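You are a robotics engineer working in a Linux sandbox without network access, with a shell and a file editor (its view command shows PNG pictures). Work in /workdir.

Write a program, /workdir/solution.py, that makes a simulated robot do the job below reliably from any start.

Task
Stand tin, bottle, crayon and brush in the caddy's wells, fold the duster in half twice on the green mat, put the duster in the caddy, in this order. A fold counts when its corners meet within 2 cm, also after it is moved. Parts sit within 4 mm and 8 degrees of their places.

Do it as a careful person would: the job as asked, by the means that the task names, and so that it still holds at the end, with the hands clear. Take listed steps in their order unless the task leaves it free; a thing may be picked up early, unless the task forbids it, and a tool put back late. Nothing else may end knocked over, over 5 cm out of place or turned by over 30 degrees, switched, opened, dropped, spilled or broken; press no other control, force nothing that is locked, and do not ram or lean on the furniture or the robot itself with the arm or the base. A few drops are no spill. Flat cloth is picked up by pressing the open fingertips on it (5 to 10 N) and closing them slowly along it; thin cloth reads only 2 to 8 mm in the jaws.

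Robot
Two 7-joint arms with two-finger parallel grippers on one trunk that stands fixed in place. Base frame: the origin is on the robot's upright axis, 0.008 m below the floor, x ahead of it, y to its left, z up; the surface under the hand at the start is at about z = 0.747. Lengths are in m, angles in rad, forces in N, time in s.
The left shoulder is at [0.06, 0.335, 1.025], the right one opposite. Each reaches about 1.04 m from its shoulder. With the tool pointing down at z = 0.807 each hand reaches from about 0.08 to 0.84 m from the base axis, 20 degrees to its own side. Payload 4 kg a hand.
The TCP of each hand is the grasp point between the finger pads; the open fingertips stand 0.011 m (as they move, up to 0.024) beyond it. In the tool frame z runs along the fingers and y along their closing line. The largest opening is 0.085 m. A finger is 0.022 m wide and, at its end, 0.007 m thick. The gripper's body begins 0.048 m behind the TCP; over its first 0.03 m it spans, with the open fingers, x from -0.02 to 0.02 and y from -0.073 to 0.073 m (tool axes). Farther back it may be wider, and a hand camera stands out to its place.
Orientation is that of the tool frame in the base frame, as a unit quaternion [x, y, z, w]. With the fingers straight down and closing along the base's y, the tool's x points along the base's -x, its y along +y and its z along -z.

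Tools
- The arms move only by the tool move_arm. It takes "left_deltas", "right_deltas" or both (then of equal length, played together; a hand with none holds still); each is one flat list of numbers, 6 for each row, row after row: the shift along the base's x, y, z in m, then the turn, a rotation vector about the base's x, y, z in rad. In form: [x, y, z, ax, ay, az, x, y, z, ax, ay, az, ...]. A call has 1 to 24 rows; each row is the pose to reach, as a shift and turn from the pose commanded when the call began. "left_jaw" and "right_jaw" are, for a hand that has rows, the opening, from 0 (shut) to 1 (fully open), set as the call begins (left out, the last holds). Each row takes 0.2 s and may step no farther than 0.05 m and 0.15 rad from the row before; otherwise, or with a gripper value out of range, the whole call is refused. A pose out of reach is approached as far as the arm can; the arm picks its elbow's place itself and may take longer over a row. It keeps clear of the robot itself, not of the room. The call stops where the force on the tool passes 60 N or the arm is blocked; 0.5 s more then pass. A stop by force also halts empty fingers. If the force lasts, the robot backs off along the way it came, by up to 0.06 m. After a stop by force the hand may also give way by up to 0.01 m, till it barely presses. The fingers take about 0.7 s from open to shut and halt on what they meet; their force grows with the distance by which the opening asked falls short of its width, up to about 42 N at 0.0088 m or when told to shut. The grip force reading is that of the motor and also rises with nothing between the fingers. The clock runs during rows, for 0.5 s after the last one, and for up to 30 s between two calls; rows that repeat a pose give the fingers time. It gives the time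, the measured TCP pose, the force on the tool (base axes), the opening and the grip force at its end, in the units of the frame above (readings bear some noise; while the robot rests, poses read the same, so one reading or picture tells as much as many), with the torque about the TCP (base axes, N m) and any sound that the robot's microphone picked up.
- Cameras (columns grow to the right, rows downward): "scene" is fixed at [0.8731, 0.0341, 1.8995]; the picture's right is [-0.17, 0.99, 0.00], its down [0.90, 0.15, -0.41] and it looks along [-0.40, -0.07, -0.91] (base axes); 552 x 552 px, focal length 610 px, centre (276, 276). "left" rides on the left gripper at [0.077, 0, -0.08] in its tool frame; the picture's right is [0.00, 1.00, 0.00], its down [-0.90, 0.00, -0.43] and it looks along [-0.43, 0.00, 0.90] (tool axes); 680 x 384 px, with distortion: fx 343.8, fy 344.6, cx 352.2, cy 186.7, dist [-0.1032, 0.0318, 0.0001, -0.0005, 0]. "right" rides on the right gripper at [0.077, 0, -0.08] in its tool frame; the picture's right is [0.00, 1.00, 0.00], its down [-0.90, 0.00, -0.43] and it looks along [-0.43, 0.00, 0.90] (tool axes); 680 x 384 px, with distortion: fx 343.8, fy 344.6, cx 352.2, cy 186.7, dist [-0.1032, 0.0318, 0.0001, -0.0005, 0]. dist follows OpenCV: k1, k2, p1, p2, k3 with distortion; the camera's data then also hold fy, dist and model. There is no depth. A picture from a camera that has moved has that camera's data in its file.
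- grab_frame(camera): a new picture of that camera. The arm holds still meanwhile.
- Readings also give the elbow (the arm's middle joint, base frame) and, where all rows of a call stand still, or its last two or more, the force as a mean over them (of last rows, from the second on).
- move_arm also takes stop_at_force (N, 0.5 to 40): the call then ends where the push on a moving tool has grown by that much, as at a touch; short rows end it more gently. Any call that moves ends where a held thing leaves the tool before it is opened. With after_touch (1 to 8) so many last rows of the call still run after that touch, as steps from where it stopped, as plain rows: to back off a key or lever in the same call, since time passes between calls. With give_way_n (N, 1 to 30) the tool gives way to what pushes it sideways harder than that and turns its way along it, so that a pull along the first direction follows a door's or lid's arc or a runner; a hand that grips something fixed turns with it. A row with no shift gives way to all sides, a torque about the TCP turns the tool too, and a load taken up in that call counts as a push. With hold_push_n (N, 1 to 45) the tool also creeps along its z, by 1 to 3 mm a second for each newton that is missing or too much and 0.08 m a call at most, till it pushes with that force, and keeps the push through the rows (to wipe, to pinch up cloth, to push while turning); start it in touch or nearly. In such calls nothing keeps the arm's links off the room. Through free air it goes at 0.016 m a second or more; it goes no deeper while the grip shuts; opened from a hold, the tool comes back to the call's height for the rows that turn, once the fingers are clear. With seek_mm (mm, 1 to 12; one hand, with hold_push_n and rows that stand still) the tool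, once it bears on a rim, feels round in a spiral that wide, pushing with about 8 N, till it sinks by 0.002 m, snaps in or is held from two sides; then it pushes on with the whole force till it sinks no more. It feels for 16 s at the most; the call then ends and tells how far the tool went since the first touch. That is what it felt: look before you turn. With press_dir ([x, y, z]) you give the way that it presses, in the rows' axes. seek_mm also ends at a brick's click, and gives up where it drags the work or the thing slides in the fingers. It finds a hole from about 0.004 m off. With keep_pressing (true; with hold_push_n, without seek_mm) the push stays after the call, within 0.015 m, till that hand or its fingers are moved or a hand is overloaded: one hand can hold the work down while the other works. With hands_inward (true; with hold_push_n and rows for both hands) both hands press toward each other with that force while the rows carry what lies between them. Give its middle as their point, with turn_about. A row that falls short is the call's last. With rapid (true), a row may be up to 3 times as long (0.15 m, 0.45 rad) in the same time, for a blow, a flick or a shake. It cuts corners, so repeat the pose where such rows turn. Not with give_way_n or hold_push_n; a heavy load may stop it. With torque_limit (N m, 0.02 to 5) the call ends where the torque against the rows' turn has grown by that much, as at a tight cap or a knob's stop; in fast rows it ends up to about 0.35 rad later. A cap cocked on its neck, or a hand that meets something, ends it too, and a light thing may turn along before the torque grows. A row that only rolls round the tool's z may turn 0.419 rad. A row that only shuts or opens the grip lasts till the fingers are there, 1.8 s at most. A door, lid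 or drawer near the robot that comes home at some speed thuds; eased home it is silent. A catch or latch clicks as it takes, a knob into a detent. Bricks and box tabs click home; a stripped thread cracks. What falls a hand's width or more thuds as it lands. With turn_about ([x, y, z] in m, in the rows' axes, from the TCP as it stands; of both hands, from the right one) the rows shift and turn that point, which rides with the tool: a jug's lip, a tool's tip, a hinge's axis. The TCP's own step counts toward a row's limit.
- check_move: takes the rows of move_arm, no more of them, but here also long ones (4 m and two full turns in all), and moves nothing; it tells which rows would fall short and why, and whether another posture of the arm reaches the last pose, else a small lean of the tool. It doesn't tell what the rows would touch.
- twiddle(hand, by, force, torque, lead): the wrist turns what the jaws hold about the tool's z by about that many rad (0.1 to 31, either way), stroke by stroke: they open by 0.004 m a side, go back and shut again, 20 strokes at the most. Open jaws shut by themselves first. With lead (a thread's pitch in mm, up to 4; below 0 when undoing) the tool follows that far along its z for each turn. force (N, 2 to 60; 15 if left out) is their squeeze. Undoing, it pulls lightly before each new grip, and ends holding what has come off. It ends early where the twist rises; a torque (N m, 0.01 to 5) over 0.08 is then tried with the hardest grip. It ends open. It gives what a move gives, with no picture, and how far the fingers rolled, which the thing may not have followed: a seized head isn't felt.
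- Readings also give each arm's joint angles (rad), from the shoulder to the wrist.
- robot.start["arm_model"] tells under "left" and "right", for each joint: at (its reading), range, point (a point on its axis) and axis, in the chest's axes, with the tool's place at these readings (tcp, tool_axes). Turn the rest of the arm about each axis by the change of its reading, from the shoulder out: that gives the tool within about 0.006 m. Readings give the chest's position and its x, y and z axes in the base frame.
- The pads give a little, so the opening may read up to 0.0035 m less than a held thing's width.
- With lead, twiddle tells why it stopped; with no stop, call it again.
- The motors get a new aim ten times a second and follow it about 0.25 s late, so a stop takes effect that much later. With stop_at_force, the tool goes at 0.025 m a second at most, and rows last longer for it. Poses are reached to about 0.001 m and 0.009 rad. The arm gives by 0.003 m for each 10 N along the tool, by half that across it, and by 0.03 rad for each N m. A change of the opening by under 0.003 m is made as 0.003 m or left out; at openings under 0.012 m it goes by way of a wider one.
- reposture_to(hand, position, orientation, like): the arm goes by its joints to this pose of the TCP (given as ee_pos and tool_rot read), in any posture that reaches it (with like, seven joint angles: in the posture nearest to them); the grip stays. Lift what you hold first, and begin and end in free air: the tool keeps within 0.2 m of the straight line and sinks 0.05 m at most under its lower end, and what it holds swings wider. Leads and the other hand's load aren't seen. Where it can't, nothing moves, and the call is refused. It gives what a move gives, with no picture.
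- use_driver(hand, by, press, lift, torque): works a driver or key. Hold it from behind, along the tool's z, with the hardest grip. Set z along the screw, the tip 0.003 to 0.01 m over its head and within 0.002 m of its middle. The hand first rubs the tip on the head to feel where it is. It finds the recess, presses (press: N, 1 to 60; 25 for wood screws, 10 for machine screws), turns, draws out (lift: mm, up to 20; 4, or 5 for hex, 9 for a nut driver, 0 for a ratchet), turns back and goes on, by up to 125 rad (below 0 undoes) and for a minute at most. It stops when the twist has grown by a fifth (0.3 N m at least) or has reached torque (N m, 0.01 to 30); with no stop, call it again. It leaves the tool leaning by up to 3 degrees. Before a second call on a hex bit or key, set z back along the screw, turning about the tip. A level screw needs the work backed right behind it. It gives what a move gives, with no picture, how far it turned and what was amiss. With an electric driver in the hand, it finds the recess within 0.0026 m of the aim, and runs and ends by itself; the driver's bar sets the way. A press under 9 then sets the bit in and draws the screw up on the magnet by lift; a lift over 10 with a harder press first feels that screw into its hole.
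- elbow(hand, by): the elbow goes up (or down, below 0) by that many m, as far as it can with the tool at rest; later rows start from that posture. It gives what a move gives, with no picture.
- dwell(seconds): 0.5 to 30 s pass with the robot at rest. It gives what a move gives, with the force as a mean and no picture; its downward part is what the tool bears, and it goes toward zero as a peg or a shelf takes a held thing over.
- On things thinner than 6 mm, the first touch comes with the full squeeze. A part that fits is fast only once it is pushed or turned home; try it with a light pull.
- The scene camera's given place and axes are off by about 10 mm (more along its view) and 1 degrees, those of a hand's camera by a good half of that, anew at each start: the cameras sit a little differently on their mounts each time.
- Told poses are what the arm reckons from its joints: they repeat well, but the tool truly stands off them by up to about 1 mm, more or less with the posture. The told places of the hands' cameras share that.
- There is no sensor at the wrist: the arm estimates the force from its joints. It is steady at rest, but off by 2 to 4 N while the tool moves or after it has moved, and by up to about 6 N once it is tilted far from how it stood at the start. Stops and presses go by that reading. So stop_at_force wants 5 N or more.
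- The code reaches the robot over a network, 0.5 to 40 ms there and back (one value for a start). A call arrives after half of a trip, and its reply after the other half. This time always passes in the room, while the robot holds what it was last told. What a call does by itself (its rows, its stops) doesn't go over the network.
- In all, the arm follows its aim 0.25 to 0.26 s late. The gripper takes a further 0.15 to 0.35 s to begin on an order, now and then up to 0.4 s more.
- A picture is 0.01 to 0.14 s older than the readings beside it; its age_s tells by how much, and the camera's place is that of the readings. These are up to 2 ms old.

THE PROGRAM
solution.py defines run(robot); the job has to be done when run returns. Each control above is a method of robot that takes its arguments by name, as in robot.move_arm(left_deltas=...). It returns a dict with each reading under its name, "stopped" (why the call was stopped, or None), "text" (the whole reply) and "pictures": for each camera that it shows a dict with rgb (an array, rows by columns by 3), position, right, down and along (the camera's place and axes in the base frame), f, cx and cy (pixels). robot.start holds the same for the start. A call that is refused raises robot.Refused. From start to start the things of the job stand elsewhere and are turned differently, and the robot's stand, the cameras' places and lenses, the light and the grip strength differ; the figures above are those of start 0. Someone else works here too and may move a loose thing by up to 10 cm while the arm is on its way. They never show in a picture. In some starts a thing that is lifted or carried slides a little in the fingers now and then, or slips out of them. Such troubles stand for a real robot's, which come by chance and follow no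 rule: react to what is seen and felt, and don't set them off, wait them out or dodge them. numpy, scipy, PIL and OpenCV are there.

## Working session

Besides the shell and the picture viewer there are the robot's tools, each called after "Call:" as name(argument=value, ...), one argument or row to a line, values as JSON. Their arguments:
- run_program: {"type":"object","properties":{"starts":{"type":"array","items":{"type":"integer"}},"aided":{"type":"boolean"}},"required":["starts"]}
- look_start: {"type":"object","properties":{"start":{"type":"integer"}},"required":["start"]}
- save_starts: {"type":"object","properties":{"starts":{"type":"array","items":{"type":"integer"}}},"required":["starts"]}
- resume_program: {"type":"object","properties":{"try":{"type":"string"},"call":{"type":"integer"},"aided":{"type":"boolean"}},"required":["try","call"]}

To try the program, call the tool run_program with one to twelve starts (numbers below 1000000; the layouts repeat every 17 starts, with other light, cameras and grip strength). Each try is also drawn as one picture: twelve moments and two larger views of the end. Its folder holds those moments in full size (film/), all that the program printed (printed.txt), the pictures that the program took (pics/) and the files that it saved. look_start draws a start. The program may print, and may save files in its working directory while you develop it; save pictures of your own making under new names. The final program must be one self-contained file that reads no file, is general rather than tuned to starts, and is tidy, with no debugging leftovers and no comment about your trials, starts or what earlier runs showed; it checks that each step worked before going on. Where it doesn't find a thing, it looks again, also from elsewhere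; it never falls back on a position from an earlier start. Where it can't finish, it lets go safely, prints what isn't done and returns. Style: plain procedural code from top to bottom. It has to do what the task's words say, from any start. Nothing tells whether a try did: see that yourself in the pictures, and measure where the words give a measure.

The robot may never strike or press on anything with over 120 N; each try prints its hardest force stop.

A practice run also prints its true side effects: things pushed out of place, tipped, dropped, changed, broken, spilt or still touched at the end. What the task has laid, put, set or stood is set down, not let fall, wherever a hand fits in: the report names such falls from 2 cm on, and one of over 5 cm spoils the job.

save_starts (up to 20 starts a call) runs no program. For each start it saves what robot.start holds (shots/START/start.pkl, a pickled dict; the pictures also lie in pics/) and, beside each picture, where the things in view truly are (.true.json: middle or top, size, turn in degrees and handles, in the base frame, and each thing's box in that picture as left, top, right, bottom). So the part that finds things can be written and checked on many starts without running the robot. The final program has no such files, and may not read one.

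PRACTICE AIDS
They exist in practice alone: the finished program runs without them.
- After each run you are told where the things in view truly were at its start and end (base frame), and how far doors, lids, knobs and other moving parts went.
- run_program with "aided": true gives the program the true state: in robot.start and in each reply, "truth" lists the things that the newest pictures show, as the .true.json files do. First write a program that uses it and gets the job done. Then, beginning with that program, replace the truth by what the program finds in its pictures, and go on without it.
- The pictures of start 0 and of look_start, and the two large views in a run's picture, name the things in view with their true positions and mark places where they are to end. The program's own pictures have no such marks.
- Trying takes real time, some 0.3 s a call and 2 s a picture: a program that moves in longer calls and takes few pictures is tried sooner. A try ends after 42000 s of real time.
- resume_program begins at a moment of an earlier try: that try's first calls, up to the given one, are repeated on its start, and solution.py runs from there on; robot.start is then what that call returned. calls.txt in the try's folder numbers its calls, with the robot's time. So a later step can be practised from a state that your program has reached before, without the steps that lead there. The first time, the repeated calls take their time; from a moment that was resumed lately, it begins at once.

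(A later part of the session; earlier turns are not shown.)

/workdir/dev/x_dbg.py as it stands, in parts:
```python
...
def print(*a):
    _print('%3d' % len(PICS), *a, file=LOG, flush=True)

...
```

```bash
cd /workdir; cat dev/h_fold.py dev/z_run.py dev/x_dbg.py
```

```text
# ---------------------------------------------------------------- folding the duster

def bounds(sight, along):
    """The middle of the smallest rectangle round the outline, that of its axes which is nearest to `along`, and its size along and across that."""
    angle = np.radians(cv2.minAreaRect((1000 * sight["line"][:, :2]).astype(np.float32))[2])
    frame = [0, 0, bearing(along) + wrap(angle - bearing(along), np.pi / 2)]
    points = local(frame, sight["line"])
    return placed(frame, (points.min(0) + points.max(0)) / 2), heading(frame[2]), np.ptp(points, axis=0)[:2]


def fold_once(tips):
    """Lift the open duster by its middle line, so that its halves hang together, and lay them down as one.

    The crease comes toward the robot, and the right hand keeps hold of it. Gives the sight of it and the way the crease faces, or None."""
    aside = workplace([0.56, 0.19, 0])[1]
    centre = at_height(workplace([0.48 + 0.45 * aside, aside, 0]), 0)
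    middles = (tips + np.roll(tips, 1, 0)) / 2
    k = np.argmax(local(S["work"], middles)[:, 1])
    line = middles[k] - middles[k - 2]
    along, crease = unit(line + np.cross(UP, middles[k - 1] - middles[k - 3])), -heading(bearing(centre + [0.2, 0, 0]))
    spin = wrap(bearing(crease) - np.pi / 2 - bearing(along))
    ridges = {hand: (tips.mean(0) - SENSE[hand] * (line @ along / 2 - 0.035) * along, bearing(along)) for hand in HANDS}
    if not (take_cloth(ridges, spin, either_way=False) and lay_out(HANDS, spin, centre + 0.06 * crease, crease, SIDE / 2 - 0.02, roll=0.45)):
        return None
    release(["left"], 0.045 * crease)
    travel("left", *overlook("left", centre), JAW)
    sight = read_duster([look("left")], centre, 0.36)
    if sight["area"] < 0.38 * SIDE ** 2:
        return None
    _, crease, size = bounds(sight, crease)
    print('FOLD1', size.round(3), 'area %.3f' % (sight["area"] / SIDE ** 2), gaps())  # DBG
    return (sight, crease) if np.hypot(2 * size[0] - SIDE, size[1] - SIDE) < 0.03 else None


def farthest(line, out):
    """The tip of an outline along `out`; where two layers end a little apart, the point between their tips."""
    return np.mean([line[np.argmax(line @ heading(bearing(out) + aside))] for aside in (-0.5, 0.5)], 0)


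def corner_of(hand, near, first, second):
    """The outermost corner of the layers near this place along two directions, from the hand's camera; or None."""
    line = read_duster([look(hand)], near, 0.08)["line"]
    if not len(line):
        return None
    line = line[np.linalg.norm(line - line[np.argmax(line @ (first + second))], axis=1) < 0.035]
    return at_height((line @ first).max() * first + (line @ second).max() * second, 0)


def corner_on_pad(hand, out):
    """How far the corner that lies on the finger toward `out` reaches up its pad, and beyond its middle; or None."""
    (place, axes), view = tool_pose(hand), look(hand)
    beyond, depth = [each.ravel() for each in np.meshgrid(np.arange(-0.004, 0.045, 0.0005), np.arange(0.004, 0.04, 0.0005))]
    pad = np.stack([beyond, np.full_like(depth, np.sign(axes[:, 1] @ out) * (opening(hand) / 2 - 0.002)), tip_reach(opening(hand)) - depth], 1)
    cloth = sample(colours(view)["cloth"], project(view, place + pad @ axes.T)) > 0.9
    k = np.argmax(np.where(cloth, beyond + depth, -1))
    return (depth[k], beyond[k]) if cloth.sum() > 100 else None


def scoop_pose(spot, along, out, height=0.002, width=JAW):
    """The tool pose that leans toward `out`, with its camera toward `along` and its lower fingertip at the spot."""
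    axes = turn(SCOOP * np.cross(UP, out)) @ tool_axes(bearing(along))
    return tip_pose(spot - width / 2 * np.cos(SCOOP) * out, height, axes, width)


def scoop_jaws(hand, spot, along, out, width):
    """Bring the jaws to this opening in steps, the lower finger staying at the spot."""
    for step in np.linspace(opening(hand), width, int(abs(width - opening(hand)) / 0.015) + 2)[1:]:
        if step > opening(hand):
            go(hand, *scoop_pose(spot, along, out, 0.004, step))
        set_jaw(hand, step, wait=2 if step else 4)
        go(hand, *scoop_pose(spot, along, out, 0.004, step))


def trace_crease(corner, along, out):
    """Let the crease run through the right hand's opened fingers up to this corner, and close on it there."""
    spot = corner - 0.016 * out - 0.018 * along
    held = at_height(fingertips("right"), 0)
    scoop_jaws("right", held, along, out, 0.028)
    if not go("right", *scoop_pose(spot - 0.05 * along, along, out, width=0.028), speed=0.06, wait=1):
        return False
    corner = corner_of("right", corner, along, out)
    if corner is None:
        return False
    spot += ((corner - spot) @ along - 0.018) * along
    go("right", *scoop_pose(spot, along, out, width=0.028), speed=0.04, wait=1)
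    S['oc']('crease', "right")  # DBG
    scoop_jaws("right", spot, along, out, 0.0)
    return holds_cloth("right")


def trace_hem(spot, corner, along, out):
    """Slip a finger of the left hand under the hem where it is raised, run it along to the corner, and close on both layers.

    Gives where the corner is in the fingers, as corner_on_pad does."""
    way_in = [scoop_pose(spot + step, along, out, height) for step, height in (
        (0.08 * out, 0.1), (0.06 * out, 0.02), (0.04 * out, 0.002), (0.0, 0.002), (0.025 * along, 0.002))]
    if not (travel("left", *way_in[0], JAW) and move(speed=0.07, wait=1, left=way_in[1:])):
        return None
    corner = corner_of("left", corner, along, out)
    if corner is None:
        return None
    spot = corner - 0.012 * along - 0.015 * out
    grip = go("left", *scoop_pose(spot, along, out), speed=0.04, wait=1) and corner_on_pad("left", out)
    S['oc']('traced %s' % mm(grip or 0), "left")  # DBG
    if grip:
        scoop_jaws("left", spot, along, out, 0.0)
    return grip if holds_cloth("left") else None


def fold_again(sight, crease):
    """Take the left end of the halved duster by its crease and its loose corners, and turn that half over onto the other.

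    Tells whether the hands held it all the way."""
    way = np.cross(UP, crease)
    closed, loose, target = [farthest(sight["line"], unit(out)) for out in (crease - way, -crease - way, way - crease)]
    oc = watcher(target, way)  # DBG
    S['oc'] = oc  # DBG

    def axes(hand, angle):
        if hand == "left":
            return turn((0.6 * np.cos(angle) + 0.15) * np.cross(way, UP)) @ tool_axes(bearing(-crease))
        return turn(0.65 * np.cross(UP, crease)) @ tool_axes(bearing(-way) - angle)

    def turn_over(marks):
        goals = {"left": target - (grip[0] - 0.003) * way + grip[1] * crease, "right": target - 0.017 * way + (SIDE / 2 - 0.028) * crease}
        return move(speed=0.08, wait=1, **{hand: [
            reaching_pose(hand, starts[hand] + part * (goals[hand] - starts[hand]), height, axes(hand, angle))
            for part, height, angle in marks] for hand in HANDS}) and all(map(holds_cloth, HANDS))

    travel("left", *scoop_pose(closed - 0.14 * way - 0.08 * crease, -crease, -way, 0.15))
    if not trace_crease(closed, -way, crease):
        return False
    starts = {"right": fingertips("right") + 0.01 * way - 0.02 * crease}
    go("right", *reaching_pose("right", starts["right"], 0.065, axes("right", 0.3)), speed=0.05, wait=1)
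    grip = trace_hem(starts["right"] - 0.018 * crease, loose, -crease, -way)
    if not grip:
        return False
    oc('closed', 'left')  # DBG
    starts["left"] = fingertips("left")
    if not turn_over([(0.15, 0.045, 1.0), (0.35, 0.085, 1.4), (0.55, 0.095, 1.9), (0.75, 0.07, 2.4), (0.88, 0.04, 2.8)]):
        return False
    target = corner_of("left", target, way, -crease)
    oc('aim %s' % target, 'left')  # DBG
    if target is None or not turn_over([(1.0, 0.005, 3.14)]):
        return False
    oc('down', 'left')  # DBG
    set_jaw("right", 0.016)
    go("right", *reaching_pose("right", fingertips("right") + 0.02 * crease, 0.01, axes("right", 3.14), 0.016), speed=0.05)
    go("right", *reaching_pose("right", fingertips("right") + 0.03 * crease + 0.02 * way, 0.05, axes("right", 3.14), 0.016), speed=0.05)
    oc('right off', 'left')  # DBG
    park("right")
    shift("left", 0.003 * UP, width=0.014, wait=4)
    go("left", *reaching_pose("left", fingertips("left") + 0.012 * way, 0.04, axes("left", 3.14), 0.016), speed=0.05)
    oc('away', 'left')  # DBG
    return True


def take_folded(sight, crease):
    """Raise the folded duster's closed corner with the left hand, run a finger of the right under the creases to their end, and close on it.

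    Tells whether the right hand holds all layers there."""
    way = np.cross(UP, crease)
    out, along, slant = unit(crease + way), unit(way - crease), (turn(0.15 * UP) @ way, turn(0.15 * UP) @ crease)
    closed, corner = farthest(sight["line"], -along), farthest(sight["line"], out)
    oc = watcher(farthest(sight["line"], along), way)  # DBG
    park("left")
    waiting = corner - 0.06 * way + 0.07 * crease
    reposture("right", *scoop_pose(waiting, *slant, 0.13), like=[0.9, 0.6, 0.0, 2.0, -1.0, -0.5, -1.4])
    if not (go("right", *scoop_pose(waiting, *slant, 0.08), JAW) and nip_corner("left", closed, -along, -out)):
        return False
    oc('nipped', 'left')  # DBG
    held, axes = closed - 0.005 * crease, turn(0.65 * np.cross(way, UP)) @ tool_axes(bearing(-out) - 0.15)
    go("left", *reaching_pose("left", held, 0.07, axes), speed=0.05, wait=1)
    oc('raised', 'right', 0.12)  # DBG
    line = read_duster([look("right")], corner, 0.12)["line"]
    if not (len(line) and holds_cloth("left")):
        return False
    corner = farthest(line, out)
    edge = heading(bearing(corner - held))
    entry, spot = held + 0.05 * edge - 0.014 * crease, corner - 0.016 * out + 0.008 * along
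    if not move(speed=0.06, right=[scoop_pose(place, *slant, height) for place, height in (
            (entry + 0.06 * crease + 0.03 * way, 0.02), (entry + 0.05 * crease, 0.002), (entry, 0.002), (entry, 0.002),
            (corner - 0.045 * edge - 0.018 * crease, 0.002))]):
        shift("right", 0.04 * way + 0.01 * crease + 0.003 * UP, speed=0.08)
        return False
    go("left", *reaching_pose("left", held - 0.026 * along, 0.008, axes), speed=0.05)
    oc('under', 'right', 0.1)  # DBG
    move(speed=0.04, wait=1, right=[scoop_pose(spot - 0.012 * way, *slant), scoop_pose(spot, along, out)])
    print('on pad', mm(corner_on_pad("right", out) or 0)); oc('traced', 'right')  # DBG
    scoop_jaws("right", spot, along, out, 0.0)
    set_jaw("left", 0.016)
    shift("left", -0.04 * way + 0.03 * UP, speed=0.06)
    park("left")
    if not (holds_cloth("right") and carry_cloth(["right"], [(spot - 0.025 * out, 0.045, 0.0, 0.5 * along)], speed=0.06, wait=1)):
        return False
    view = look("right")
    left_lying = sample(colours(view)["cloth"], project(view, level_grid(spot - 0.004 * out, 0.008, 0.002, 0.001))).mean()
    oc('lifted %.2f' % left_lying, 'right', 0.1)  # DBG
    if left_lying > 0.3:
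        go("right", *scoop_pose(spot, along, out, 0.006, 0.0), speed=0.06)
    return left_lying <= 0.3


def lay_in_tray(out):
    """Hang the folded duster from the held corner, which points along `out`, and draw it into the tray over a corner of the rim.

    Tells whether it lies there as it was folded."""
    hold, length, tray = at_height(fingertips("right"), 0), SIDE / np.sqrt(2) - 0.028, placed(S["caddy"], TRAY)
    direction = max((heading(S["caddy"][2] + quarter * np.pi / 4) for quarter in (1, 3)), key=lambda each: each @ out)
    lifts = [(hold - back * out, height, 0.0, roll * np.cross(UP, out)) for back, height, roll in (
        (0.01, 0.07, 0.4), (0.09, length, 0.1), (0.1, length + 0.1, 0.0))]
    spin = wrap(bearing(direction) - bearing(out))
    if not (carry_cloth(["right"], lifts, speed=0.08, wait=2) and lay_out(
            ["right"], spin, tray + 0.086 * direction + 0.01 * np.cross(UP, direction), direction, length, roll=0.4, floor=TRAY_FLOOR + 0.002, over=0.08)):
        return False
    print('LAID', opening('right'))  # DBG
    release(["right"], 0.025 * direction)
    sight = see_duster(tray)
    size, reach = bounds(sight, direction)[2], np.abs(local(S["caddy"], sight["line"]) - TRAY)[:, :2].max()
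    print('STOWED', size.round(3), 'area %.3f' % (sight["area"] / SIDE ** 2), gaps(), round(reach, 3), 'off', mm(local([*tray[:2], bearing(direction)], bounds(sight, direction)[0])), 'turn %.0f' % np.degrees(wrap(bearing(bounds(sight, direction)[1]) - S["caddy"][2], np.pi / 2)))  # DBG
    print('   own', own(direction))  # DBG
    return np.abs(size - SIDE / 2).max() < 0.025 and reach < TRAY_HALF + 0.008


def stow_duster(sight, crease):
    """Take the twice folded duster off the mat and lay it in the tray. Tells whether it lies there as it was folded."""
    for _ in range(4):
        check_caddy([0, 0, CADDY_TOP])
        sight = see_duster(sight["line"].mean(0))
        _, crease, size = bounds(sight, crease)
        print('FOLD2', size.round(3), 'area %.3f' % (sight["area"] / SIDE ** 2), gaps(), own(np.cross(UP, crease)))  # DBG
        if np.abs(size - SIDE / 2).max() > 0.018:
            return False
        if take_folded(sight, crease):
            return lay_in_tray(unit(crease + np.cross(UP, crease)))
        put_down()
    return False


def put_duster_away():
    """Spread the duster, fold it twice and stow it; where a step goes wrong, begin again with spreading it."""
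    S["work"] = workplace([0.53, 0.12, 0])
    print('CLOTH', S["work"].round(3))  # DBG
    for attempt in range(8):
        tips = spread_duster(np.vstack([S["heap"], at_height(S["work"], 0)]).mean(0), anew=attempt > 0 or S.get('v', {}).get('anew'))
        print('FLAT', S["now"]["time"])  # DBG
        halved = fold_once(tips)
        if halved and fold_again(*halved) and stow_duster(*halved):
            return
        print('REDO', S["now"]["time"], [opening(h) for h in HANDS]); peek()  # DBG
        put_down()
        if S["now"]["time"] > S.get('redo', 1e9): break  # DBG
    raise RuntimeError("the duster would not stay folded")


# ---------------------------------------------------------------- the job

def give_up():
    """Lower what the hands still hold till it bears, and let go of it."""
    for hand in HANDS:
        if 0.0012 < opening(hand) < 0.06:
            shift(hand, min(S["table"] + 0.01 - fingertips(hand)[2], 0) * UP, stop_at_force=6)
            let_go(hand, opening(hand))


def run(robot):
    S.clear()
    S.update(robot=robot, now=robot.start, table=TABLE_GUESS, poses={}, mount={camera: np.zeros(6) for camera in HANDS + ("scene",)})
    S.update(limit=1300, redo=900, v=dict(press=turn_number() % 2 == 0)); print('V', S['v'])  # DBG
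    to_do = [f"stand the {name} in its well" for name in THINGS] + ["fold the duster twice and put it in the caddy"]
    try:
        learn_bench()
        for name in THINGS:
            stand_thing(name)
            to_do.pop(0)
        put_duster_away()
        to_do.pop(0)
        to_do += [f"stand the {name} in its well" for name in THINGS if not stands_in_well(name)]
    except (RuntimeError, robot.Refused) as trouble:
        print("Stopped:", trouble)
        give_up()
    except Exception:  # DBG
        import traceback; traceback.print_exc(file=LOG); traceback.print_exc()  # DBG
    for hand in HANDS:
        park(hand)
    for step in to_do:
        print("Not done:", step)
    save()  # DBG


import pickle, time, sys
PICS = []
NAMES = {'tin': 'wax tin', 'bottle': 'oil bottle', 'crayon': 'filler crayon', 'brush': 'buffing brush'}
np.set_printoptions(suppress=True, linewidth=200)
def keep(view, reply):
    f = sys._getframe(2); tags = []
    while f is not None and len(tags) < 3: tags.append(f.f_code.co_name); f = f.f_back
    PICS.append(dict(view, truth=reply.get('truth'), tag='<'.join(tags), t=S['now']['time'], S={k: (dict(v) if isinstance(v, dict) else v) for k, v in S.items() if k not in ('robot', 'now', 'truth', 'oc')}))
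    for t in reply.get('truth') or []:
        S.setdefault('truth', {})[t['name'] + ('' if 'centre' in t else ' top')] = t
def tr(name, key=None):
    t = S.get('truth', {}).get(NAMES.get(name, name))
    if t is None: return np.nan if key else ''
    return np.array(t[key]) if key else ' '.join(str(t[k]) for k in ('centre', 'yaw', 'tilt', 'own_corners', 'lies_open') if k in t)
def save():
    pickle.dump(PICS, open('pics.pkl', 'wb'))
def say(tag, h):
    n = S['now']
    extra = [l for l in n['text'].split('\n') if not l.startswith(('left_', 'right_', 'time', 'chest', 'left joints', 'right joints'))]
    print(tag, n['time'], h, n[h + '_ee_pos'], 'F', n[h + '_ft_force'], 'w', n[h + '_gripper_width'], 'gf', n[h + '_gripper_force'], 'q', np.round(n[h + '_joint angles'], 1).tolist(), [e[:150] for e in extra] or '')
_print = print
LOG = open('log.txt', 'w')
def print(*a):
    _print('%3d' % len(PICS), *a, file=LOG, flush=True)

MOVES = open('moves.txt', 'w')
def trace(paths):
    n = S['now']
    for h in paths: _print(len(PICS), n['time'], h, n[h + '_ee_pos'], np.round(n[h + '_joint angles'], 1).tolist(), n[h + '_ft_force'], n[h + '_gripper_width'], file=MOVES, flush=True)

def ortho(views, centre, half, n=360):
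    g = level_grid(centre, half, 2 * half / n, 0.001)[:n, :n][::-1, ::-1]
    num = den = 0
    for k, v in enumerate(views):
        px = project(v, g); w = (sample(unhidden(v), px) + 1e-3) * sample(np.ones(v['rgb'].shape[:2]), px) * (1 if k == 0 else 1e-2)
        num = num + sample(v['rgb'], px) * w[..., None]; den = den + w[..., None]
    a = np.ascontiguousarray((num / np.maximum(den, 1e-9)).astype(np.uint8))
    return a, lambda p: (int((centre[1] + half - p[1]) / (2 * half) * n - .5), int((centre[0] + half - p[0]) / (2 * half) * n - .5))
def sketch(s, centre, half):
    if half > .3 and len(s['line']): centre = (s['line'].max(0) + s['line'].min(0)) / 2; half = max(.13, np.ptp(s['line'], axis=0).max() / 2 + .03)
    a, px = ortho(s['views'], centre, half)
    for p in s['line'][::2]: cv2.circle(a, px(p), 0, (0, 255, 255))
    for c in s['corners']: cv2.circle(a, px(c['tip']), 3, (255, 0, 0)); cv2.putText(a, '%d' % (100 * c['rating']), px(c['tip']), 0, .45, (255, 255, 255))
    oc = tr('duster', 'own_corners')
    if np.ndim(oc):
        for p in oc: cv2.drawMarker(a, px(p), (0, 0, 255), cv2.MARKER_CROSS, 7)
        for c in s['corners']:
            if c['rating'] > .08: print('      corner', c['tip'][:2].round(3), 'r %.2f' % c['rating'], np.round(c['info'], 1), np.round(c['lengths'], 2), 'd %.0f' % (1000 * np.linalg.norm(oc - c['tip'], axis=1).min()))
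    print('  duster area %.4f' % s['area'], tr('duster'))
    cv2.putText(a, str(len(PICS)), (3, 14), 0, .5, (255, 255, 255))
    cv2.imwrite('d%03d.png' % len(PICS), a[..., ::-1])
def peek():
    a = look('scene')['rgb']; a = cv2.resize(a[60:500, 80:520], (360, 360), interpolation=cv2.INTER_AREA)
    print('  peek', [opening(h) for h in HANDS], tr('duster'))
    cv2.putText(a, str(len(PICS)), (3, 14), 0, .5, (255, 255, 255)); cv2.imwrite('d%03d.png' % len(PICS), a[..., ::-1])
def resume(robot):
    import glob
    d = min((pickle.load(open(f, 'rb')) for f in glob.glob('/workdir/dev/rp/*.pkl')), key=lambda d: abs(d['t'] - robot.start['time']) / 100 + np.linalg.norm(d['p'] - robot.start['left_ee_pos']))
    S.clear(); S.update(d['S']); S.update(robot=robot, now=robot.start); S.setdefault('grip', {})
def snap(hand, p, half=0.06):
    v = look(hand); c = project(v, p); r = int(half * v['f'] / np.linalg.norm(p - v['position']))
    a = cv2.getRectSubPix(v['rgb'], (2 * r, 2 * r), (float(c[0]), float(c[1]))); a = cv2.resize(a, (360, 360), interpolation=cv2.INTER_CUBIC)
    cv2.putText(a, str(len(PICS)), (3, 14), 0, .5, (255, 255, 255)); cv2.imwrite('d%03d.png' % len(PICS), a[..., ::-1])
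def gaps():
    c = tr('duster', 'own_corners')
    if not np.ndim(c): return ''
    return 'gaps %s z %s' % ([int(1000 * np.linalg.norm(c[i] - c[j])) for i, j in ((0, 1), (2, 3), (1, 2), (3, 0), (0, 2), (1, 3))], (1000 * (c[:, 2] - S['table'])).round())
def mm(a): return np.round(1000 * np.array(a)).astype(int)
def peek():
    v = look('scene'); p = tr('duster', 'centre'); c = project(v, p); r = int(0.22 * v['f'] / np.linalg.norm(p - v['position']))
    a = cv2.getRectSubPix(v['rgb'], (2 * r, 2 * r), (float(c[0]), float(c[1]))); a = cv2.resize(a, (360, 360), interpolation=cv2.INTER_CUBIC)
    print('  peek', [opening(h) for h in HANDS], gaps())
    cv2.putText(a, str(len(PICS)), (3, 14), 0, .5, (255, 255, 255)); cv2.imwrite('d%03d.png' % len(PICS), a[..., ::-1])
def own(out):
    c = tr('duster', 'own_corners')
    return mm(local([*c.mean(0)[:2], bearing(out)], c)).tolist() if np.ndim(c) else ''
def turn_number():
    import os
    k = len(os.listdir('/workdir/dev/count')); open('/workdir/dev/count/%d' % k, 'w'); return k
def watcher(origin, way):
    frame = [*origin[:2], bearing(way)]
    def oc(tag, hand='scene', half=0.07):
        peek() if hand == 'scene' else snap(hand, fingertips(hand), half)
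        c = tr('duster', 'own_corners')
        print('  ', tag, mm(local(frame, c)).tolist() if np.ndim(c) else '', [opening(h) for h in HANDS])
    return oc
def kinks():
    c = tr('duster', 'own_corners')
    if not np.ndim(c): return ''
    d = c[0] - c.mean(0)
    r = min((least_squares(lambda p: (p[:2] + SIDE / 2 ** .5 * np.array([heading(p[2] + sg * k * np.pi / 2)[:2] for k in range(4)]) - c[:, :2]).ravel(), np.r_[c.mean(0)[:2], bearing(d)], loss='cauchy', f_scale=.005) for sg in (1, -1)), key=lambda r: r.cost)
    return ' '.join('%d/%d' % (1000 * e, 1000 * z) for e, z in zip(np.linalg.norm(r.fun.reshape(4, 2), axis=1), c[:, 2] - S['table']))
def peek():
    v = look('scene'); p = tr('duster', 'centre'); p = p if np.ndim(p) else at_height(S['work'], 0); c = project(v, p); r = int(0.25 * v['f'] / np.linalg.norm(p - v['position']))
    a = cv2.getRectSubPix(v['rgb'], (2 * r, 2 * r), (float(c[0]), float(c[1]))); a = cv2.resize(a, (360, 360), interpolation=cv2.INTER_CUBIC)
    print('  peek', [opening(h) for h in HANDS], gaps())
    cv2.putText(a, str(len(PICS)), (3, 14), 0, .5, (255, 255, 255)); cv2.imwrite('d%03d.png' % len(PICS), a[..., ::-1])
```

```bash
cd /workdir; cat dev/c_things.py; cat dev/s.py dev/off2.py dev/r.sh dev/w.sh dev/l.sh dev/y12.py dev/y13.py; ls runs | tail -30
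```

```text
# ---------------------------------------------------------------- finding the four things

def facing(thing, eye, points):
    """Which of these points on the thing it doesn't itself hide from the eye (all in its own axes)."""
    heights, radii, _ = zip(*thing["profile"])
    path = points[:, None] + unit(eye - points)[:, None] * np.arange(0.0015, 0.06, 0.002)[:, None]
    out = np.linalg.norm(np.maximum(np.abs(path[..., :2]) - thing["core"], 0), axis=-1)
    inside = (out < np.interp(path[..., 2], heights, radii) - 0.0002) & (path[..., 2] > 0.0002) & (path[..., 2] < heights[-1] - 0.0002)
    return ~inside.any(1) & (points[:, 2] >= thing.get("sunk", 0.0))


def shape(thing):
    """The thing's rings, one for each profile row, and points spread over its coloured bands."""
    if "rings" not in thing:
        rows = thing["profile"]
        thing["rings"] = [outline(*thing["core"], radius, height, 0.003) for height, radius, _ in rows]
        thing["paint"] = {}
        for (z0, r0, colour), (z1, r1, _) in zip(rows, rows[1:]):
            for part in (0.3, 0.7):
                thing["paint"].setdefault(colour, []).extend(outline(*thing["core"], r0 + part * (r1 - r0), z0 + part * (z1 - z0), 0.006)[0])
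        for part in (0.35, 0.75):
            for end in (0, -1):
                thing["paint"].setdefault(rows[end][2], []).extend(thing["rings"][end][0][::2] * [part, part, 1])
        thing["paint"] = {colour: np.array(points) for colour, points in thing["paint"].items()}
    return thing["rings"], thing["paint"]


def body(thing, pose):
    """Points all over the thing in this pose (foot, axes)."""
    return pose[0] + np.vstack([ring[::3] for ring, _ in shape(thing)[0]]) @ pose[1].T


def middle_of(thing, pose):
    return pose[0] + pose[1][:, 2] * thing["profile"][-1][0] / 2


def thing_edges(thing, eye, up):
    """Points and tangents of the edges that show from the eye, all in the thing's own axes; low bare metal mirrors the mat."""
    rows, rings = thing["profile"], shape(thing)[0]
    points, tangents = [], []
    for i, (ring, along) in enumerate(rings):
        outside = np.cross(along, UP)
        sides = [-UP if j < 0 else UP if j == len(rows) - 1 else
                 outside * (rows[j + 1][0] - rows[j][0]) - UP * (rows[j + 1][1] - rows[j][1]) for j in (i - 1, i)]
        below, above = [((eye - ring) * side).sum(1) > 0 for side in sides]
        shows = (below | above) if i in (0, len(rows) - 1) or rows[i][2] != rows[i - 1][2] else (below != above)
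        points += list(ring[shows])
        tangents += list(along[shows])
    for (z0, r0, _), (z1, r1, _) in zip(rows, rows[1:]):
        cosine = (r0 + (r1 - r0) / (z1 - z0) * (eye[2] - z0)) / np.hypot(*eye[:2])
        if abs(cosine) < 0.9 and not any(thing["core"]):
            for angle in bearing(eye) + np.arccos(cosine) * np.array([-1, 1]):
                low, high = r0 * heading(angle) + z0 * UP, r1 * heading(angle) + z1 * UP
                for part in np.arange(0.0015, z1 - z0, 0.003) / (z1 - z0):
                    points.append(low + part * (high - low))
                    tangents.append(unit(high - low))
    points, tangents = np.array(points), np.array(tangents)
    keep = facing(thing, eye, points)
    if rows[-1][2] == "metal":
        keep &= (points[:, 2] >= rows[1][0]) & (points[:, 2] <= rows[2][0]) | (points @ up > up[2] * rows[-1][0] / 2 + 0.008)
    return points[keep], tangents[keep]


def contrast_image(view):
    if "lab" not in view:
        view["lab"] = cv2.cvtColor(view["rgb"].astype(np.float32) / 255, cv2.COLOR_RGB2Lab)
    return view["lab"]


def likeness(view, thing, feet, axes):
    """How much the picture looks like the thing with its foot at each of these nearby places, and how much of it is in view."""
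    middle = feet.mean(0)
    eye = (camera_pose(view)[0] - middle) @ axes
    centre = axes[:, 2] * thing["profile"][-1][0] / 2
    shifts = (project(view, feet + centre) - project(view, middle + centre))[:, None]
    points, tangents = thing_edges(thing, eye, axes[2])
    pixels, normals = picture_normals(view, middle + points[::2] @ axes.T, tangents[::2] @ axes.T)
    across = normals * max(2.0, 0.002 * view["f"] / np.linalg.norm(eye))
    seen = sample(unhidden(view), pixels + shifts)
    steps = np.linalg.norm(sample(contrast_image(view), pixels + shifts + across) - sample(contrast_image(view), pixels + shifts - across), axis=-1)
    score = ((np.minimum(steps / 22, 1) * seen).sum(1) / np.maximum(seen.sum(1), 5)) ** 2
    rim = project(view, middle + points @ axes.T)
    for colour, points in shape(thing)[1].items():
        pixels = project(view, middle + points @ axes.T)
        mirrors_mat = (colour == "metal") & (points @ axes[2] < (points @ axes[2]).max() - 0.0015)
        pixels = pixels[facing(thing, eye, points) & ~mirrors_mat & (np.linalg.norm(pixels[:, None] - rim, axis=-1).min(1) > 1.6)]
        if len(pixels) > 2:
            pixels = pixels + shifts
            hits = sample(colours(view)[colour] * unhidden(view), pixels).sum(1)
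            score = score * (0.1 + 0.9 * (hits + 1) / (sample(unhidden(view), pixels).sum(1) + 2)) ** 0.6
    return score, seen.mean(1)


def fit_thing(view, thing, pose, loose, frame=np.eye(3), reaches=(7, 4, 2.5, 2.5)):
    """Fit a pose (foot, axes) to the thing's edges; `loose` is how far it may shift along and turn about the frame's axes.

    Gives the pose and the share of the edges in view that were found."""
    centre = middle_of(thing, pose)

    def moved(values):
        spin = turn(frame @ (values * loose)[3:])
        return centre + frame @ (values * loose)[:3] + spin @ (pose[0] - centre), spin @ pose[1]

    def misfit(values):
        foot, axes = moved(values)
        return np.r_[((project(view, foot + points[good] @ axes.T) - found[good]) * normals[good]).sum(1), np.tile(values, 4) * 0.3]

    values = np.zeros(6)
    for reach in reaches:
        foot, axes = moved(values)
        points, tangents = thing_edges(thing, (camera_pose(view)[0] - foot) @ axes, axes[2])
        pixels, normals = picture_normals(view, foot + points @ axes.T, tangents @ axes.T)
        found, size = find_edges(contrast_image(view), pixels, normals, reach)
        seen = sample(unhidden(view), pixels) > 0.99
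        good = seen & (size > 4)
        if good.sum() < 10:
            return pose, 0.0
        values = least_squares(misfit, values, loss="cauchy", f_scale=reach / 4, max_nfev=15).x
    return moved(values), (np.abs(misfit(values)[:good.sum()]) < 1.5).sum() / max(seen.sum(), len(points) / 3)


def attitudes(thing, fallen):
    """The ways in which the thing can stand, or else rest after a fall, with the height of its foot's middle."""
    upright = [turn([0, 0, yaw]) for yaw in (np.arange(10) * np.pi / 10 if any(thing["core"]) else [0])]
    lying = [turn([0, 0, yaw]) @ turn([np.pi / 2, 0, 0]) for yaw in np.arange(20) * np.pi / 10]
    choices = lying + [axes @ turn([np.pi, 0, 0]) for axes in upright if thing["profile"][-1][0] < 0.04] if fallen else upright
    return [(axes, -body(thing, (np.zeros(3), axes))[:, 2].min()) for axes in choices]


def ground(points):
    """The height over the mat of what a thing would rest on at these places."""
    inner = local(S["caddy"], points)
    on_caddy = (np.abs(inner[..., :2]) < CADDY_HALF).all(-1)
    return np.where((np.abs((inner - TRAY)[..., :2]) < TRAY_HALF).all(-1), TRAY_FLOOR, on_caddy * CADDY_TOP)


def search_thing(views, thing, centres, fallen=False):
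    """The likeliest poses of the thing within 4 cm of these places, best first, as (score, pose)."""
    found = []
    for centre in centres:
        showing = [view for view in views if sample(unhidden(view), project(view, level_grid(centre, 0.041, 0.04, 0.02))).max() > 0]
        for axes, height in attitudes(thing, fallen) if showing else []:
            middles = level_grid(centre, 0.041, 0.0035, height).reshape(-1, 3)
            feet = middles + ground(middles)[:, None] * UP - middle_of(thing, (0, axes)) * [1, 1, 0]
            scores, seen = np.array([likeness(view, thing, feet, axes) for view in showing]).transpose(1, 0, 2)
            score = (scores * seen ** 3).sum(0) / np.maximum((seen ** 3).sum(0), 0.7)
            score *= (np.abs(local(S["mat"], feet)[:, :2]) < MAT_HALF + 0.005).all(1)
            found.append((score.max(), (feet[score.argmax()], axes)))
    return sorted(found, key=lambda each: -each[0])


def mat_places():
    """Places that cover the part of the mat which the arms reach."""
    return placed(S["mat"], [[x, y, 0] for x in np.arange(-0.30, 0.2, 0.08) for y in np.arange(-0.4, 0.41, 0.08)])


def rate_thing(view, thing, pose):
    """The pose fitted where the thing rests, and how well it then agrees with the picture (0 to 1)."""
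    fits = []
    for tilt, weight in ((0.0, 1.0), (0.04, 0.75)):
        fitted, share = fit_thing(view, thing, pose, np.array([0.01, 0.01, 0, tilt, tilt, 0.3]))
        fits.append((weight * share ** 3 * likeness(view, thing, fitted[0][None], fitted[1])[0][0] ** 0.5, fitted))
        if not 0.06 < fits[0][0] < 0.5:
            break
    return max(fits, key=lambda fit: fit[0] * (fit[1][1][:, 2] @ pose[1][:, 2] > np.cos(0.15)))


def spot_thing(view, thing, near):
    """The pose of the thing where it stands or lies near this place in a close picture, or None."""
    fits = [(0.2, None)]
    for fallen in (False, True):
        if max(fit[0] for fit in fits) < 0.6:
            fits += [rate_thing(view, thing, pose) for _, pose in search_thing([view], thing, [near], fallen)[:4]]
    print('   spot', np.round([f[0] for f in fits[1:]], 2), (max(fits, key=lambda fit: fit[0])[1] or [np.zeros(1)])[0].round(3))  # DBG
    return max(fits, key=lambda fit: fit[0])[1]


def likely_places(views, thing, fallen):
    """Where on the mat the thing seems to be in these pictures, likeliest first."""
    rated = [max((rate_thing(view, thing, pose) for view in views), key=lambda fit: fit[0]) + (score,)
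             for score, pose in search_thing(views, thing, mat_places(), fallen)[:10] if score > 0.05]
    poses = []
    for _, pose, _ in sorted(rated, key=lambda each: -each[0] * each[2] ** 0.5):
        if all(np.linalg.norm(middle_of(thing, pose) - middle_of(thing, other)) > 0.03 for other in poses):
            poses.append(pose)
    return poses[:3]
import sys,glob,re
for R in sorted(glob.glob('/workdir/runs/%s*'%sys.argv[1])):
    o=[];v=''
    for l in open(R+'/log.txt'):
        if ' V {' in l: v=l.split('V ')[1].strip()
        elif 'CLOTH' in l: o=[]
        elif 'ROUND' in l: o.append(' '+re.search(r'area (\S+)',l).group(1).replace('0.','').replace('1.0','10'))
        elif 'by hem' in l: o.append('O' if 'over' in l else 'H')
        elif 'kite' in l: m=re.search(r'kite \[\[ *(\d+)',l); o.append('K'+(m.group(1)[:2] if m else '-'))
        elif 'fetch' in l: o.append('F')
        elif 'ACT' in l: o.append(l.split('ACT')[1].split()[0])
        elif 'pinched' in l and ', 0.0)' in l: o.append('x')
        elif 'left the tool' in l: o.append('!')
        elif '!stop' in l and o: o.append('#')
        elif '!short' in l and o and o[-1]!='~': o.append('~')
        elif 'FOLD1' in l or 'FOLD2' in l or 'STOWED' in l: o.append('\n       %s:%s %s'%(l.split()[0],l.split()[1],(re.findall(r'\[[^]]*\]',l)[0]+str(re.findall(r'gaps \[[^]]*\]',l)))))
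        elif 'REDO' in l: o.append(' REDO\n     ')
        elif 'CYCLE' in l: o.append(' <%d>\n   '%l.count('True'))
        elif 'Stopped' in l or 'Error' in l: o.append(' '+l.strip()[:50])
    print(R[14:],v,''.join(o))
import pickle,cv2,numpy as np,glob,re,sys
np.set_printoptions(suppress=True,linewidth=200,precision=4)
src=''.join(open(f).read() for f in sorted(glob.glob('/workdir/dev/[a-h]_*.py')))
exec('\n'.join(l for l in src.split('\n') if not l.endswith('# DBG')))
def load(R):
    return pickle.load(open(glob.glob('/workdir/runs/%s*/pics.pkl'%R)[0],'rb'))
def use(p): S.update(p['S']); return p
#!/bin/bash
# r.sh n scale ncols : logs and all pictures of the last n runs
cd /workdir; for r in $(ls runs | tail -${1:-1}); do echo $r; dev/l.sh $r "duster area|  corner |peek|left the tool"; done; ALL=1 dev/w.sh ${2:-0.75} ${3:-4} $(ls runs | tail -${1:-1})
#!/bin/bash
# w.sh scale ncols run[:first[:last]]... ; only the pictures of rounds unless ALL=1
cd /workdir; python3 - "$@" <<'P'
import sys,glob,cv2,re,os,numpy as np
sc,nc=float(sys.argv[1]),int(sys.argv[2]); ims=[]
for a in sys.argv[3:]:
    R,*ab=a.split(':'); ab=[int(x) for x in ab]+[0,9999][len(ab):]; R='runs/'+R
    ns={int(l.split()[0]) for l in open(R+'/log.txt') if re.search('ROUND|FOLD|STOWED',l)}
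    ims+=[cv2.imread(f) for f in sorted(glob.glob(R+'/d[0-9]*.png')) for n in [int(f.split('/d')[-1][:3])] if ab[0]<=n<=ab[1] and (os.environ.get('ALL') or n in ns)]
    if not os.environ.get('PACK'): ims+=[np.zeros((360,360,3),np.uint8)]*(-len(ims)%nc)
ims+=[np.zeros((360,360,3),np.uint8)]*(-len(ims)%nc)
o=np.vstack([np.hstack(ims[i:i+nc]) for i in range(0,len(ims),nc)]);cv2.imwrite('dev/t.png',cv2.resize(o,None,fx=sc,fy=sc,interpolation=cv2.INTER_AREA))
P
#!/bin/bash
# cloth part of the log, short
cd /workdir; R=${1:-$(ls -d runs/* | tail -1)}; [ -d "$R" ] || R=runs/$R
(grep -q CLOTH $R/log.txt && sed -n '/CLOTH/,$p' $R/log.txt || cat $R/log.txt) | sed 's/ gf.*q \[[^]]*\]//' | grep -Ev "${2:-duster area|  corner |peek}" | cut -c1-${3:-170}


def run(robot):
    resume(robot)
    try:
        centre = at_height(S["work"], 0)
        S['v'] = [dict(deep=0.016), dict(deep=0.022), dict(deep=0.012)][turn_number()]
        sight = see_duster(centre)
        middle, crease, size = bounds(sight, -heading(bearing(centre + [0.2, 0, 0])))
        print('result', stow_duster(sight, crease))
    except Exception as e:
        import traceback; traceback.print_exc(file=LOG)
    finally:
        save()


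def run(robot):
    resume(robot)
    try:
        S['v'] = dict(anew=True, press=turn_number() % 2 == 0); S['redo'] = 0; S['limit'] = S['now']['time'] + 300
        put_duster_away()
    except Exception as e:
        import traceback; traceback.print_exc(file=LOG)
    finally:
        save()
087_start2
088_start2
089_start2
090_start2
091_start2
092_start2
093_start2
094_start2
095_start2
096_start2
097_start2
098_start2
099_start2
100_start2
101_start2
102_start4
103_start12
104_start2
105_start119
105_start120
105_start121
105_start122
105_start123
105_start124
105_start125
105_start126
105_start127
105_start131
105_start132
105_start133
```

View /workdir/start0/pics/000_scene.png

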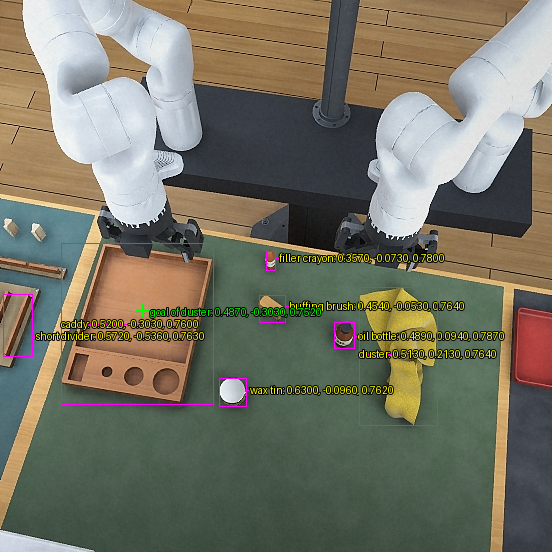

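```bash
cd /workdir; python3 dev/s.py 105; for r in runs/105_*; do grep -m1 CLOTH $r/log.txt; grep -m1 ROUND $r/log.txt | cut -c1-60; done; ls runs/105_start119; ls dev/rp; cat dev/rp.py
```

```text
105_start119 {'press': True}  22K-K37 42H 29K39 65H 90H 89H 89H 94
       56:FOLD1 [0.168 0.32 ]['gaps [305, 266, 15, 93, 311, 264]']
       70:FOLD2 [0.242 0.118]['gaps [232, 150, 13, 89, 239, 143]'] REDO
      18K39 51H 83H 93 96 98
       85:FOLD1 [0.162 0.325]['gaps [10, 9, 311, 310, 315, 307]']## REDO
      92 Stopped: the duster would not stay folded
105_start120 {'press': False}  23K40 54H 29K37 27K- 30! 21K- 29F 38K-K-K- 38K40 47!xK- 23K-K-K- 35K-K- 21K-K- 26H 28K-K-K- 28K-K- 99 Stopped: the duster would not lie flat
105_start121 {'press': True}  23K-K-K37 35K40 43H!!x 70Hx 74H~ 74H##~ 74K40 60Hx 87 90 94H 27K- 28K-K-K34 45H~ 45H 41F!x 24K37 42H!!x 43K-K-K38 91 Stopped: the duster would not lie flat
105_start122 {'press': False}  17K36 64Hx!! 27!xK-K-K- 37xK36 57H 87H!x 89 99 100
       60:FOLD1 [0.164 0.329]['gaps [316, 314, 6, 13, 320, 310]']
       74:FOLD2 [0.165 0.159]['gaps [17, 5, 15, 11, 8, 12]']
       84:STOWED [0.155 0.164]['gaps [23, 10, 19, 8, 9, 18]']
105_start123 {'press': False}  22K-K-K- 29Hx 42H~###### 42H~ 41K-K-K- 37K-K-K- 28K-K-K- 26F 25K-K-K- 40K38 56K37 70H!! 93Hx 86H 88Hx 89H 91 98 106 Stopped: the duster would not lie flat
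105_start124 {'press': False}  22K38 46H 68Hx 60H 87H~ 87H~ 87H~ 86H~ 87H~ 87H~ 86H~ 87H~ 87H~ 87H~ 86H~ 86H~ 87H~ 86H~ 87H~ 87H~ 87H~ 87H~ 86H~ 87H~ 87H~ 87H~ 86H~ 87H~ 87H~ 86H~ 87H~ 87H~ 87H~ 87H~ 87H~ 87H~ 87H~ 87H~ 87H~ 86H~ 126 Stopped: the duster would not lie flat~
105_start125 {'press': True}  22xxK- 24K-K-K- 33K-K-K- 27K32 56K-K-K- 45H~ 45K-K-K- 29H 37!xK-K-K- 49K36 46H##~ 46K-K-K- 39H 41H!!x 75K-K-K- 101 Stopped: the duster would not lie flat
105_start126 {'press': True}  23K-K38 51H 71H 77Hx 78H 78xK39 44xK- 24K- 29F 29K-K-K34 44H 63H~ 63xK-K-K- 53xK-K-K- 37K-K-K- 85 Stopped: the duster would not lie flat
105_start127 {'press': True}  25K38 28K- 26K-K37 30K-K-K- 49Hx 59H 93 99 100
       64:FOLD1 [0.163 0.326]['gaps [308, 315, 19, 3, 318, 305]']
       78:FOLD2 [0.166 0.162]['gaps [18, 16, 6, 2, 18, 16]']
       88:STOWED [0.161 0.169]['gaps [27, 23, 6, 3, 26, 24]']
105_start131 {'press': False}  24K38 58H!!x 93 99
       46:FOLD1 [0.162 0.324]['gaps [317, 312, 5, 5, 318, 311]']
       60:FOLD2 [0.162 0.159]['gaps [9, 9, 13, 5, 6, 5]']
       70:STOWED [0.166 0.157]['gaps [14, 14, 17, 3, 13, 11]']
105_start132 {'press': True}  22K38 64H 92H 97Hx 97
       60:FOLD1 [0.163 0.323]['gaps [310, 310, 8, 5, 315, 305]']~ REDO
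     ~ 25K- 20K- 29K-K-K- 36K35 35!xK- 36K-K-K- 28K-K-K- 37K-K-K- 31H~ 109 Stopped: the duster would not lie flat
105_start133 {'press': False}  16K38 31H 47Hx!x 42K-K-K- 44K-K-K- 35K-K-K- 27K-K-K- 30F 40H!!x 44K-K-K- 37H 39!xK- 35K- 30K-K- 27F 26K-K-K39 102 Stopped: the duster would not lie flat
 36 CLOTH [ 0.53   0.12  -0.022]
 38 ROUND 0 189.4 area 0.22 0110 h [26 14  0 39] depth [48 4
 36 CLOTH [0.53  0.12  0.118]
 38 ROUND 0 183.5 area 0.23 0010 h [30 12  1  7] depth [67 4
 36 CLOTH [0.565 0.125 0.144]
 38 ROUND 0 184.6 area 0.23 0010 h [31 19  0 38] depth [65 4
 36 CLOTH [ 0.53   0.12  -0.022]
 38 ROUND 0 197.6 area 0.17 0000 h [25 50  8 44] depth [54 3
 41 CLOTH [0.547 0.124 0.205]
 43 ROUND 0 204.9 area 0.22 0010 h [35 41  2 22] depth [63 4
 45 CLOTH [ 0.615  0.1   -0.039]
 47 ROUND 0 247.5 area 0.22 0010 h [30 30  0 28] depth [75 4
 41 CLOTH [ 0.61   0.116 -0.048]
 43 ROUND 0 204.8 area 0.22 0010 h [21 20 23 35] depth [72 4
 36 CLOTH [ 0.582  0.069 -0.223]
 38 ROUND 0 197.6 area 0.23 1010 h [29 14  2 14] depth [42 3
 36 CLOTH [0.558 0.121 0.048]
 38 ROUND 0 189.4 area 0.25 0010 h [20  0 -1  0] depth [62 3
 36 CLOTH [0.511 0.269 0.127]
 38 ROUND 0 187.8 area 0.24 0010 h [31 15 -3 26] depth [68 4
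 48 CLOTH [ 0.549  0.119 -0.013]
 50 ROUND 0 244.5 area 0.22 1010 h [35 14 15 32] depth [59 4
 35 CLOTH [ 0.535  0.12  -0.048]
 37 ROUND 0 186.9 area 0.16 0110 h [40 18  3 32] depth [46 2
calls.txt
d038.png
d039.png
d040.png
d042.png
d044.png
d045.png
d047.png
d049.png
d051.png
d053.png
d055.png
d056.png
d057.png
d058.png
d059.png
d061.png
d062.png
d063.png
d064.png
d065.png
d066.png
d067.png
d070.png
d071.png
d073.png
d074.png
d076.png
d078.png
d080.png
d082.png
d084.png
d085.png
d086.png
d087.png
d088.png
d090.png
d091.png
d092.png
film
film.png
log.txt
moves.txt
pics
pics.pkl
printed.txt
solution.py
031_start12_45.pkl
031_start13_57.pkl
031_start14_60.pkl
031_start14_65.pkl
031_start2_49.pkl
031_start4_49.pkl
034_start2_5.pkl
035_start4_5.pkl
054_start2_4.pkl
070_start2_17.pkl
import sys,pickle
for a in sys.argv[1:]:
    R,n=a.split(':'); n=int(n)
    P=pickle.load(open('/workdir/runs/%s/pics.pkl'%R,'rb'))[n-1]
    l=[l for l in open('/workdir/runs/%s/calls.txt'%R) if 'grab_frame' in l]
    N=len(pickle.load(open('/workdir/runs/%s/pics.pkl'%R,'rb')))
    pickle.dump(dict(S=P['S'],t=P['t'],p=P['hands']['left'][0]),open('/workdir/dev/rp/%s_%d.pkl'%(R,n),'wb'))
    print(R,n,P['t'],l[n-1+len(l)-N].strip()[:50])
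```

```bash
cd /workdir; python3 -c "import mujoco; print(mujoco.__version__)"; python3 -c "import numba; print(numba.__version__)"; pip list 2>/dev/null | head -40; cat runs/105_start131/log.txt | sed -n '/CLOTH/,$p' | cut -c1-260 | head -40
```

```text
3.10.0
 36 CLOTH [0.511 0.269 0.127]
 38       corner [0.379 0.27 ] r 0.55 [85.8  0.2  3.1  2.5 -1.1] [0.18 0.1 ] d 1
 38   duster area 0.0241 [0.473, 0.398, 0.753] [[0.573, 0.458, 0.732], [0.492, 0.406, 0.732], [0.38, 0.27, 0.732], [0.473, 0.454, 0.732]] 0.27
 38 ROUND 0 187.8 area 0.24 0010 h [31 15 -3 26] depth [68 41  3 19] [110 278 143 269] [295 307] True 
 38    pinched 34 {'left': ([0.383, 0.301], 0.0019)}
 39       corner [0.437 0.179] r 0.09 [84.5  0.2  2.3 12.   0. ] [0.04 0.04] d 2
 39   duster area 0.0207 [0.571, 0.317, 0.739] [[0.437, 0.181, 0.732], [0.554, 0.263, 0.732], [0.726, 0.475, 0.754], [0.608, 0.275, 0.732]] 0.47
 39    kite [[388, 95, 44, 44]]
 39    pinched 34 {'right': ([0.459, 0.229], 0.0017)}
 41       corner [0.631 0.07 ] r 0.60 [85.   0.3  2.7  1.7  0. ] [0.07 0.31] d 4
 41       corner [0.415 0.297] r 0.44 [98.2  0.3  2.9  1.6 -0. ] [0.31 0.31] d 2
 41   duster area 0.0571 [0.578, 0.287, 0.733] [[0.633, 0.074, 0.732], [0.417, 0.296, 0.732], [0.637, 0.51, 0.75], [0.476, 0.249, 0.732]] 0.58
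 41 ROUND 1 268.4 area 0.58 0110 h [15  1  0  1] depth [ 6  9  5 53] [360 307 313 131] [439 339] True 
 41    by hem
 41   !stop 283.4 left [0.4431, 0.2965, 0.7687] F [0.4, -2.1, -3.6] w 0.0 gf 27.7 q [-0.3, 0.7, -0.6, 2.0, 0.7, 0.6, -0.8] ['stopped in row 3 (left hand): the held thing left the tool; the commanded pose is now the measured one']
 41   !stop 283.4 right [0.6302, 0.0978, 0.767] F [0.2, 0.5, -0.1] w 0.0017 gf 29.7 q [0.7, 1.3, 0.3, 0.6, -0.3, 1.3, 1.0] ['stopped in row 3 (left hand): the held thing left the tool; the commanded pose is now the measured one']
 41    pinched 34 {'left': ([0.446, 0.295], 0.0), 'right': ([0.632, 0.101], 0.0017)}
 41    pinched 40 {'left': ([0.446, 0.295], 0.0024)}
 43       corner [0.379 0.098] r 0.26 [82.3  1.2  1.3  3.8  2.1] [0.03 0.31] d 7
 43       corner [0.681 0.168] r 0.51 [96.7  0.3  2.8  1.7  0. ] [0.31 0.31] d 2
 43       corner [0.61  0.475] r 0.52 [90.2  0.3  2.2  2.2  5. ] [0.31 0.31] d 8
 43   duster area 0.0917 [0.501, 0.283, 0.733] [[0.382, 0.095, 0.738], [0.337, 0.397, 0.732], [0.608, 0.475, 0.74], [0.681, 0.17, 0.732]] 0.93
 43 ROUND 2 316.9 area 0.93 1111 h [6 5 1 2] depth [4 8 1 8] [316 289 300 310] [443 416] True 2/6 33/0 0/8 3/0
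 45       corner [0.386 0.092] r 0.47 [84.9  0.8  0.2  2.3  1.7] [0.31 0.31] d 4
 45       corner [0.69  0.166] r 0.55 [95.1  0.4  3.1  1.8  0. ] [0.31 0.31] d 4
 45       corner [0.622 0.473] r 0.61 [89.5  0.2  2.6  2.1  3.3] [0.31 0.31] d 7
 45       corner [0.314 0.399] r 0.43 [81.6  0.4  3.   1.4 -0. ] [0.31 0.31] d 2
 45   duster area 0.0981 [0.505, 0.283, 0.732] [[0.389, 0.091, 0.735], [0.315, 0.397, 0.732], [0.619, 0.473, 0.738], [0.69, 0.17, 0.732]] 0.99
 45 ROUND 3 335.1 area 0.99 1111 h [5 2 1 1] depth [3 3 1 6] [315 316 315 313] [448 442] True 1/3 1/0 0/6 4/0
 45 FLAT 335.1
 45    pinched 34 {'left': ([0.475, 0.402], 0.0019), 'right': ([0.531, 0.163], 0.0017)}
 46       corner [0.73  0.153] r 0.59 [92.1  0.4  2.7  2.6  0. ] [0.31 0.13] d 5
 46       corner [0.623 0.457] r 0.75 [92.4  0.2  2.4  1.5  0. ] [0.16 0.31] d 3
 46       corner [0.475 0.404] r 0.86 [90.2  0.2  1.7  1.2  0. ] [0.28 0.16] d 155
 46   duster area 0.0495 [0.607, 0.283, 0.733] [[0.732, 0.158, 0.732], [0.622, 0.456, 0.735], [0.622, 0.457, 0.74], [0.729, 0.163, 0.733]] 0.51
 46 FOLD1 [0.162 0.324] area 0.502 gaps [317, 312, 5, 5, 318, 311] z [1. 4. 9. 2.]
 47       corner [0.479 0.403] r 0.18 [80.1  0.1  2.3  7.2  0. ] [0.06 0.09] d 152
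 47   duster area 0.0051 [0.607, 0.283, 0.733] [[0.731, 0.158, 0.732], [0.622, 0.456, 0.735], [0.622, 0.456, 0.74], [0.729, 0.163, 0.733]] 0.51
 48    crease [[0, 3, 1], [-317, 2, 4], [-318, 1, 9], [-6, 3, 2]] [0.0852, 0.0281]
 49       corner [0.614 0.459] r 0.61 [89.6  0.2  2.8  2.8  0. ] [0.06 0.09] d 4Traceback (most recent call last):
  File "<string>", line 1, in <module>
    import numba; print(numba.__version__)
    ^^^^^^^^^^^^
ModuleNotFoundError: No module named 'numba'
```

```bash
cd /workdir; python3 - <<'P'
import glob,cv2,numpy as np,re
ims=[]
for R in sorted(glob.glob('runs/105_*')):
    n=[int(l.split()[0]) for l in open(R+'/log.txt') if 'ROUND' in l][0]
    ims.append(cv2.imread(R+'/d%03d.png'%n))
cv2.imwrite('dev/t.png',np.vstack([np.hstack(ims[i:i+4]) for i in range(0,12,4)]))
P
```

```text
(no output)
```

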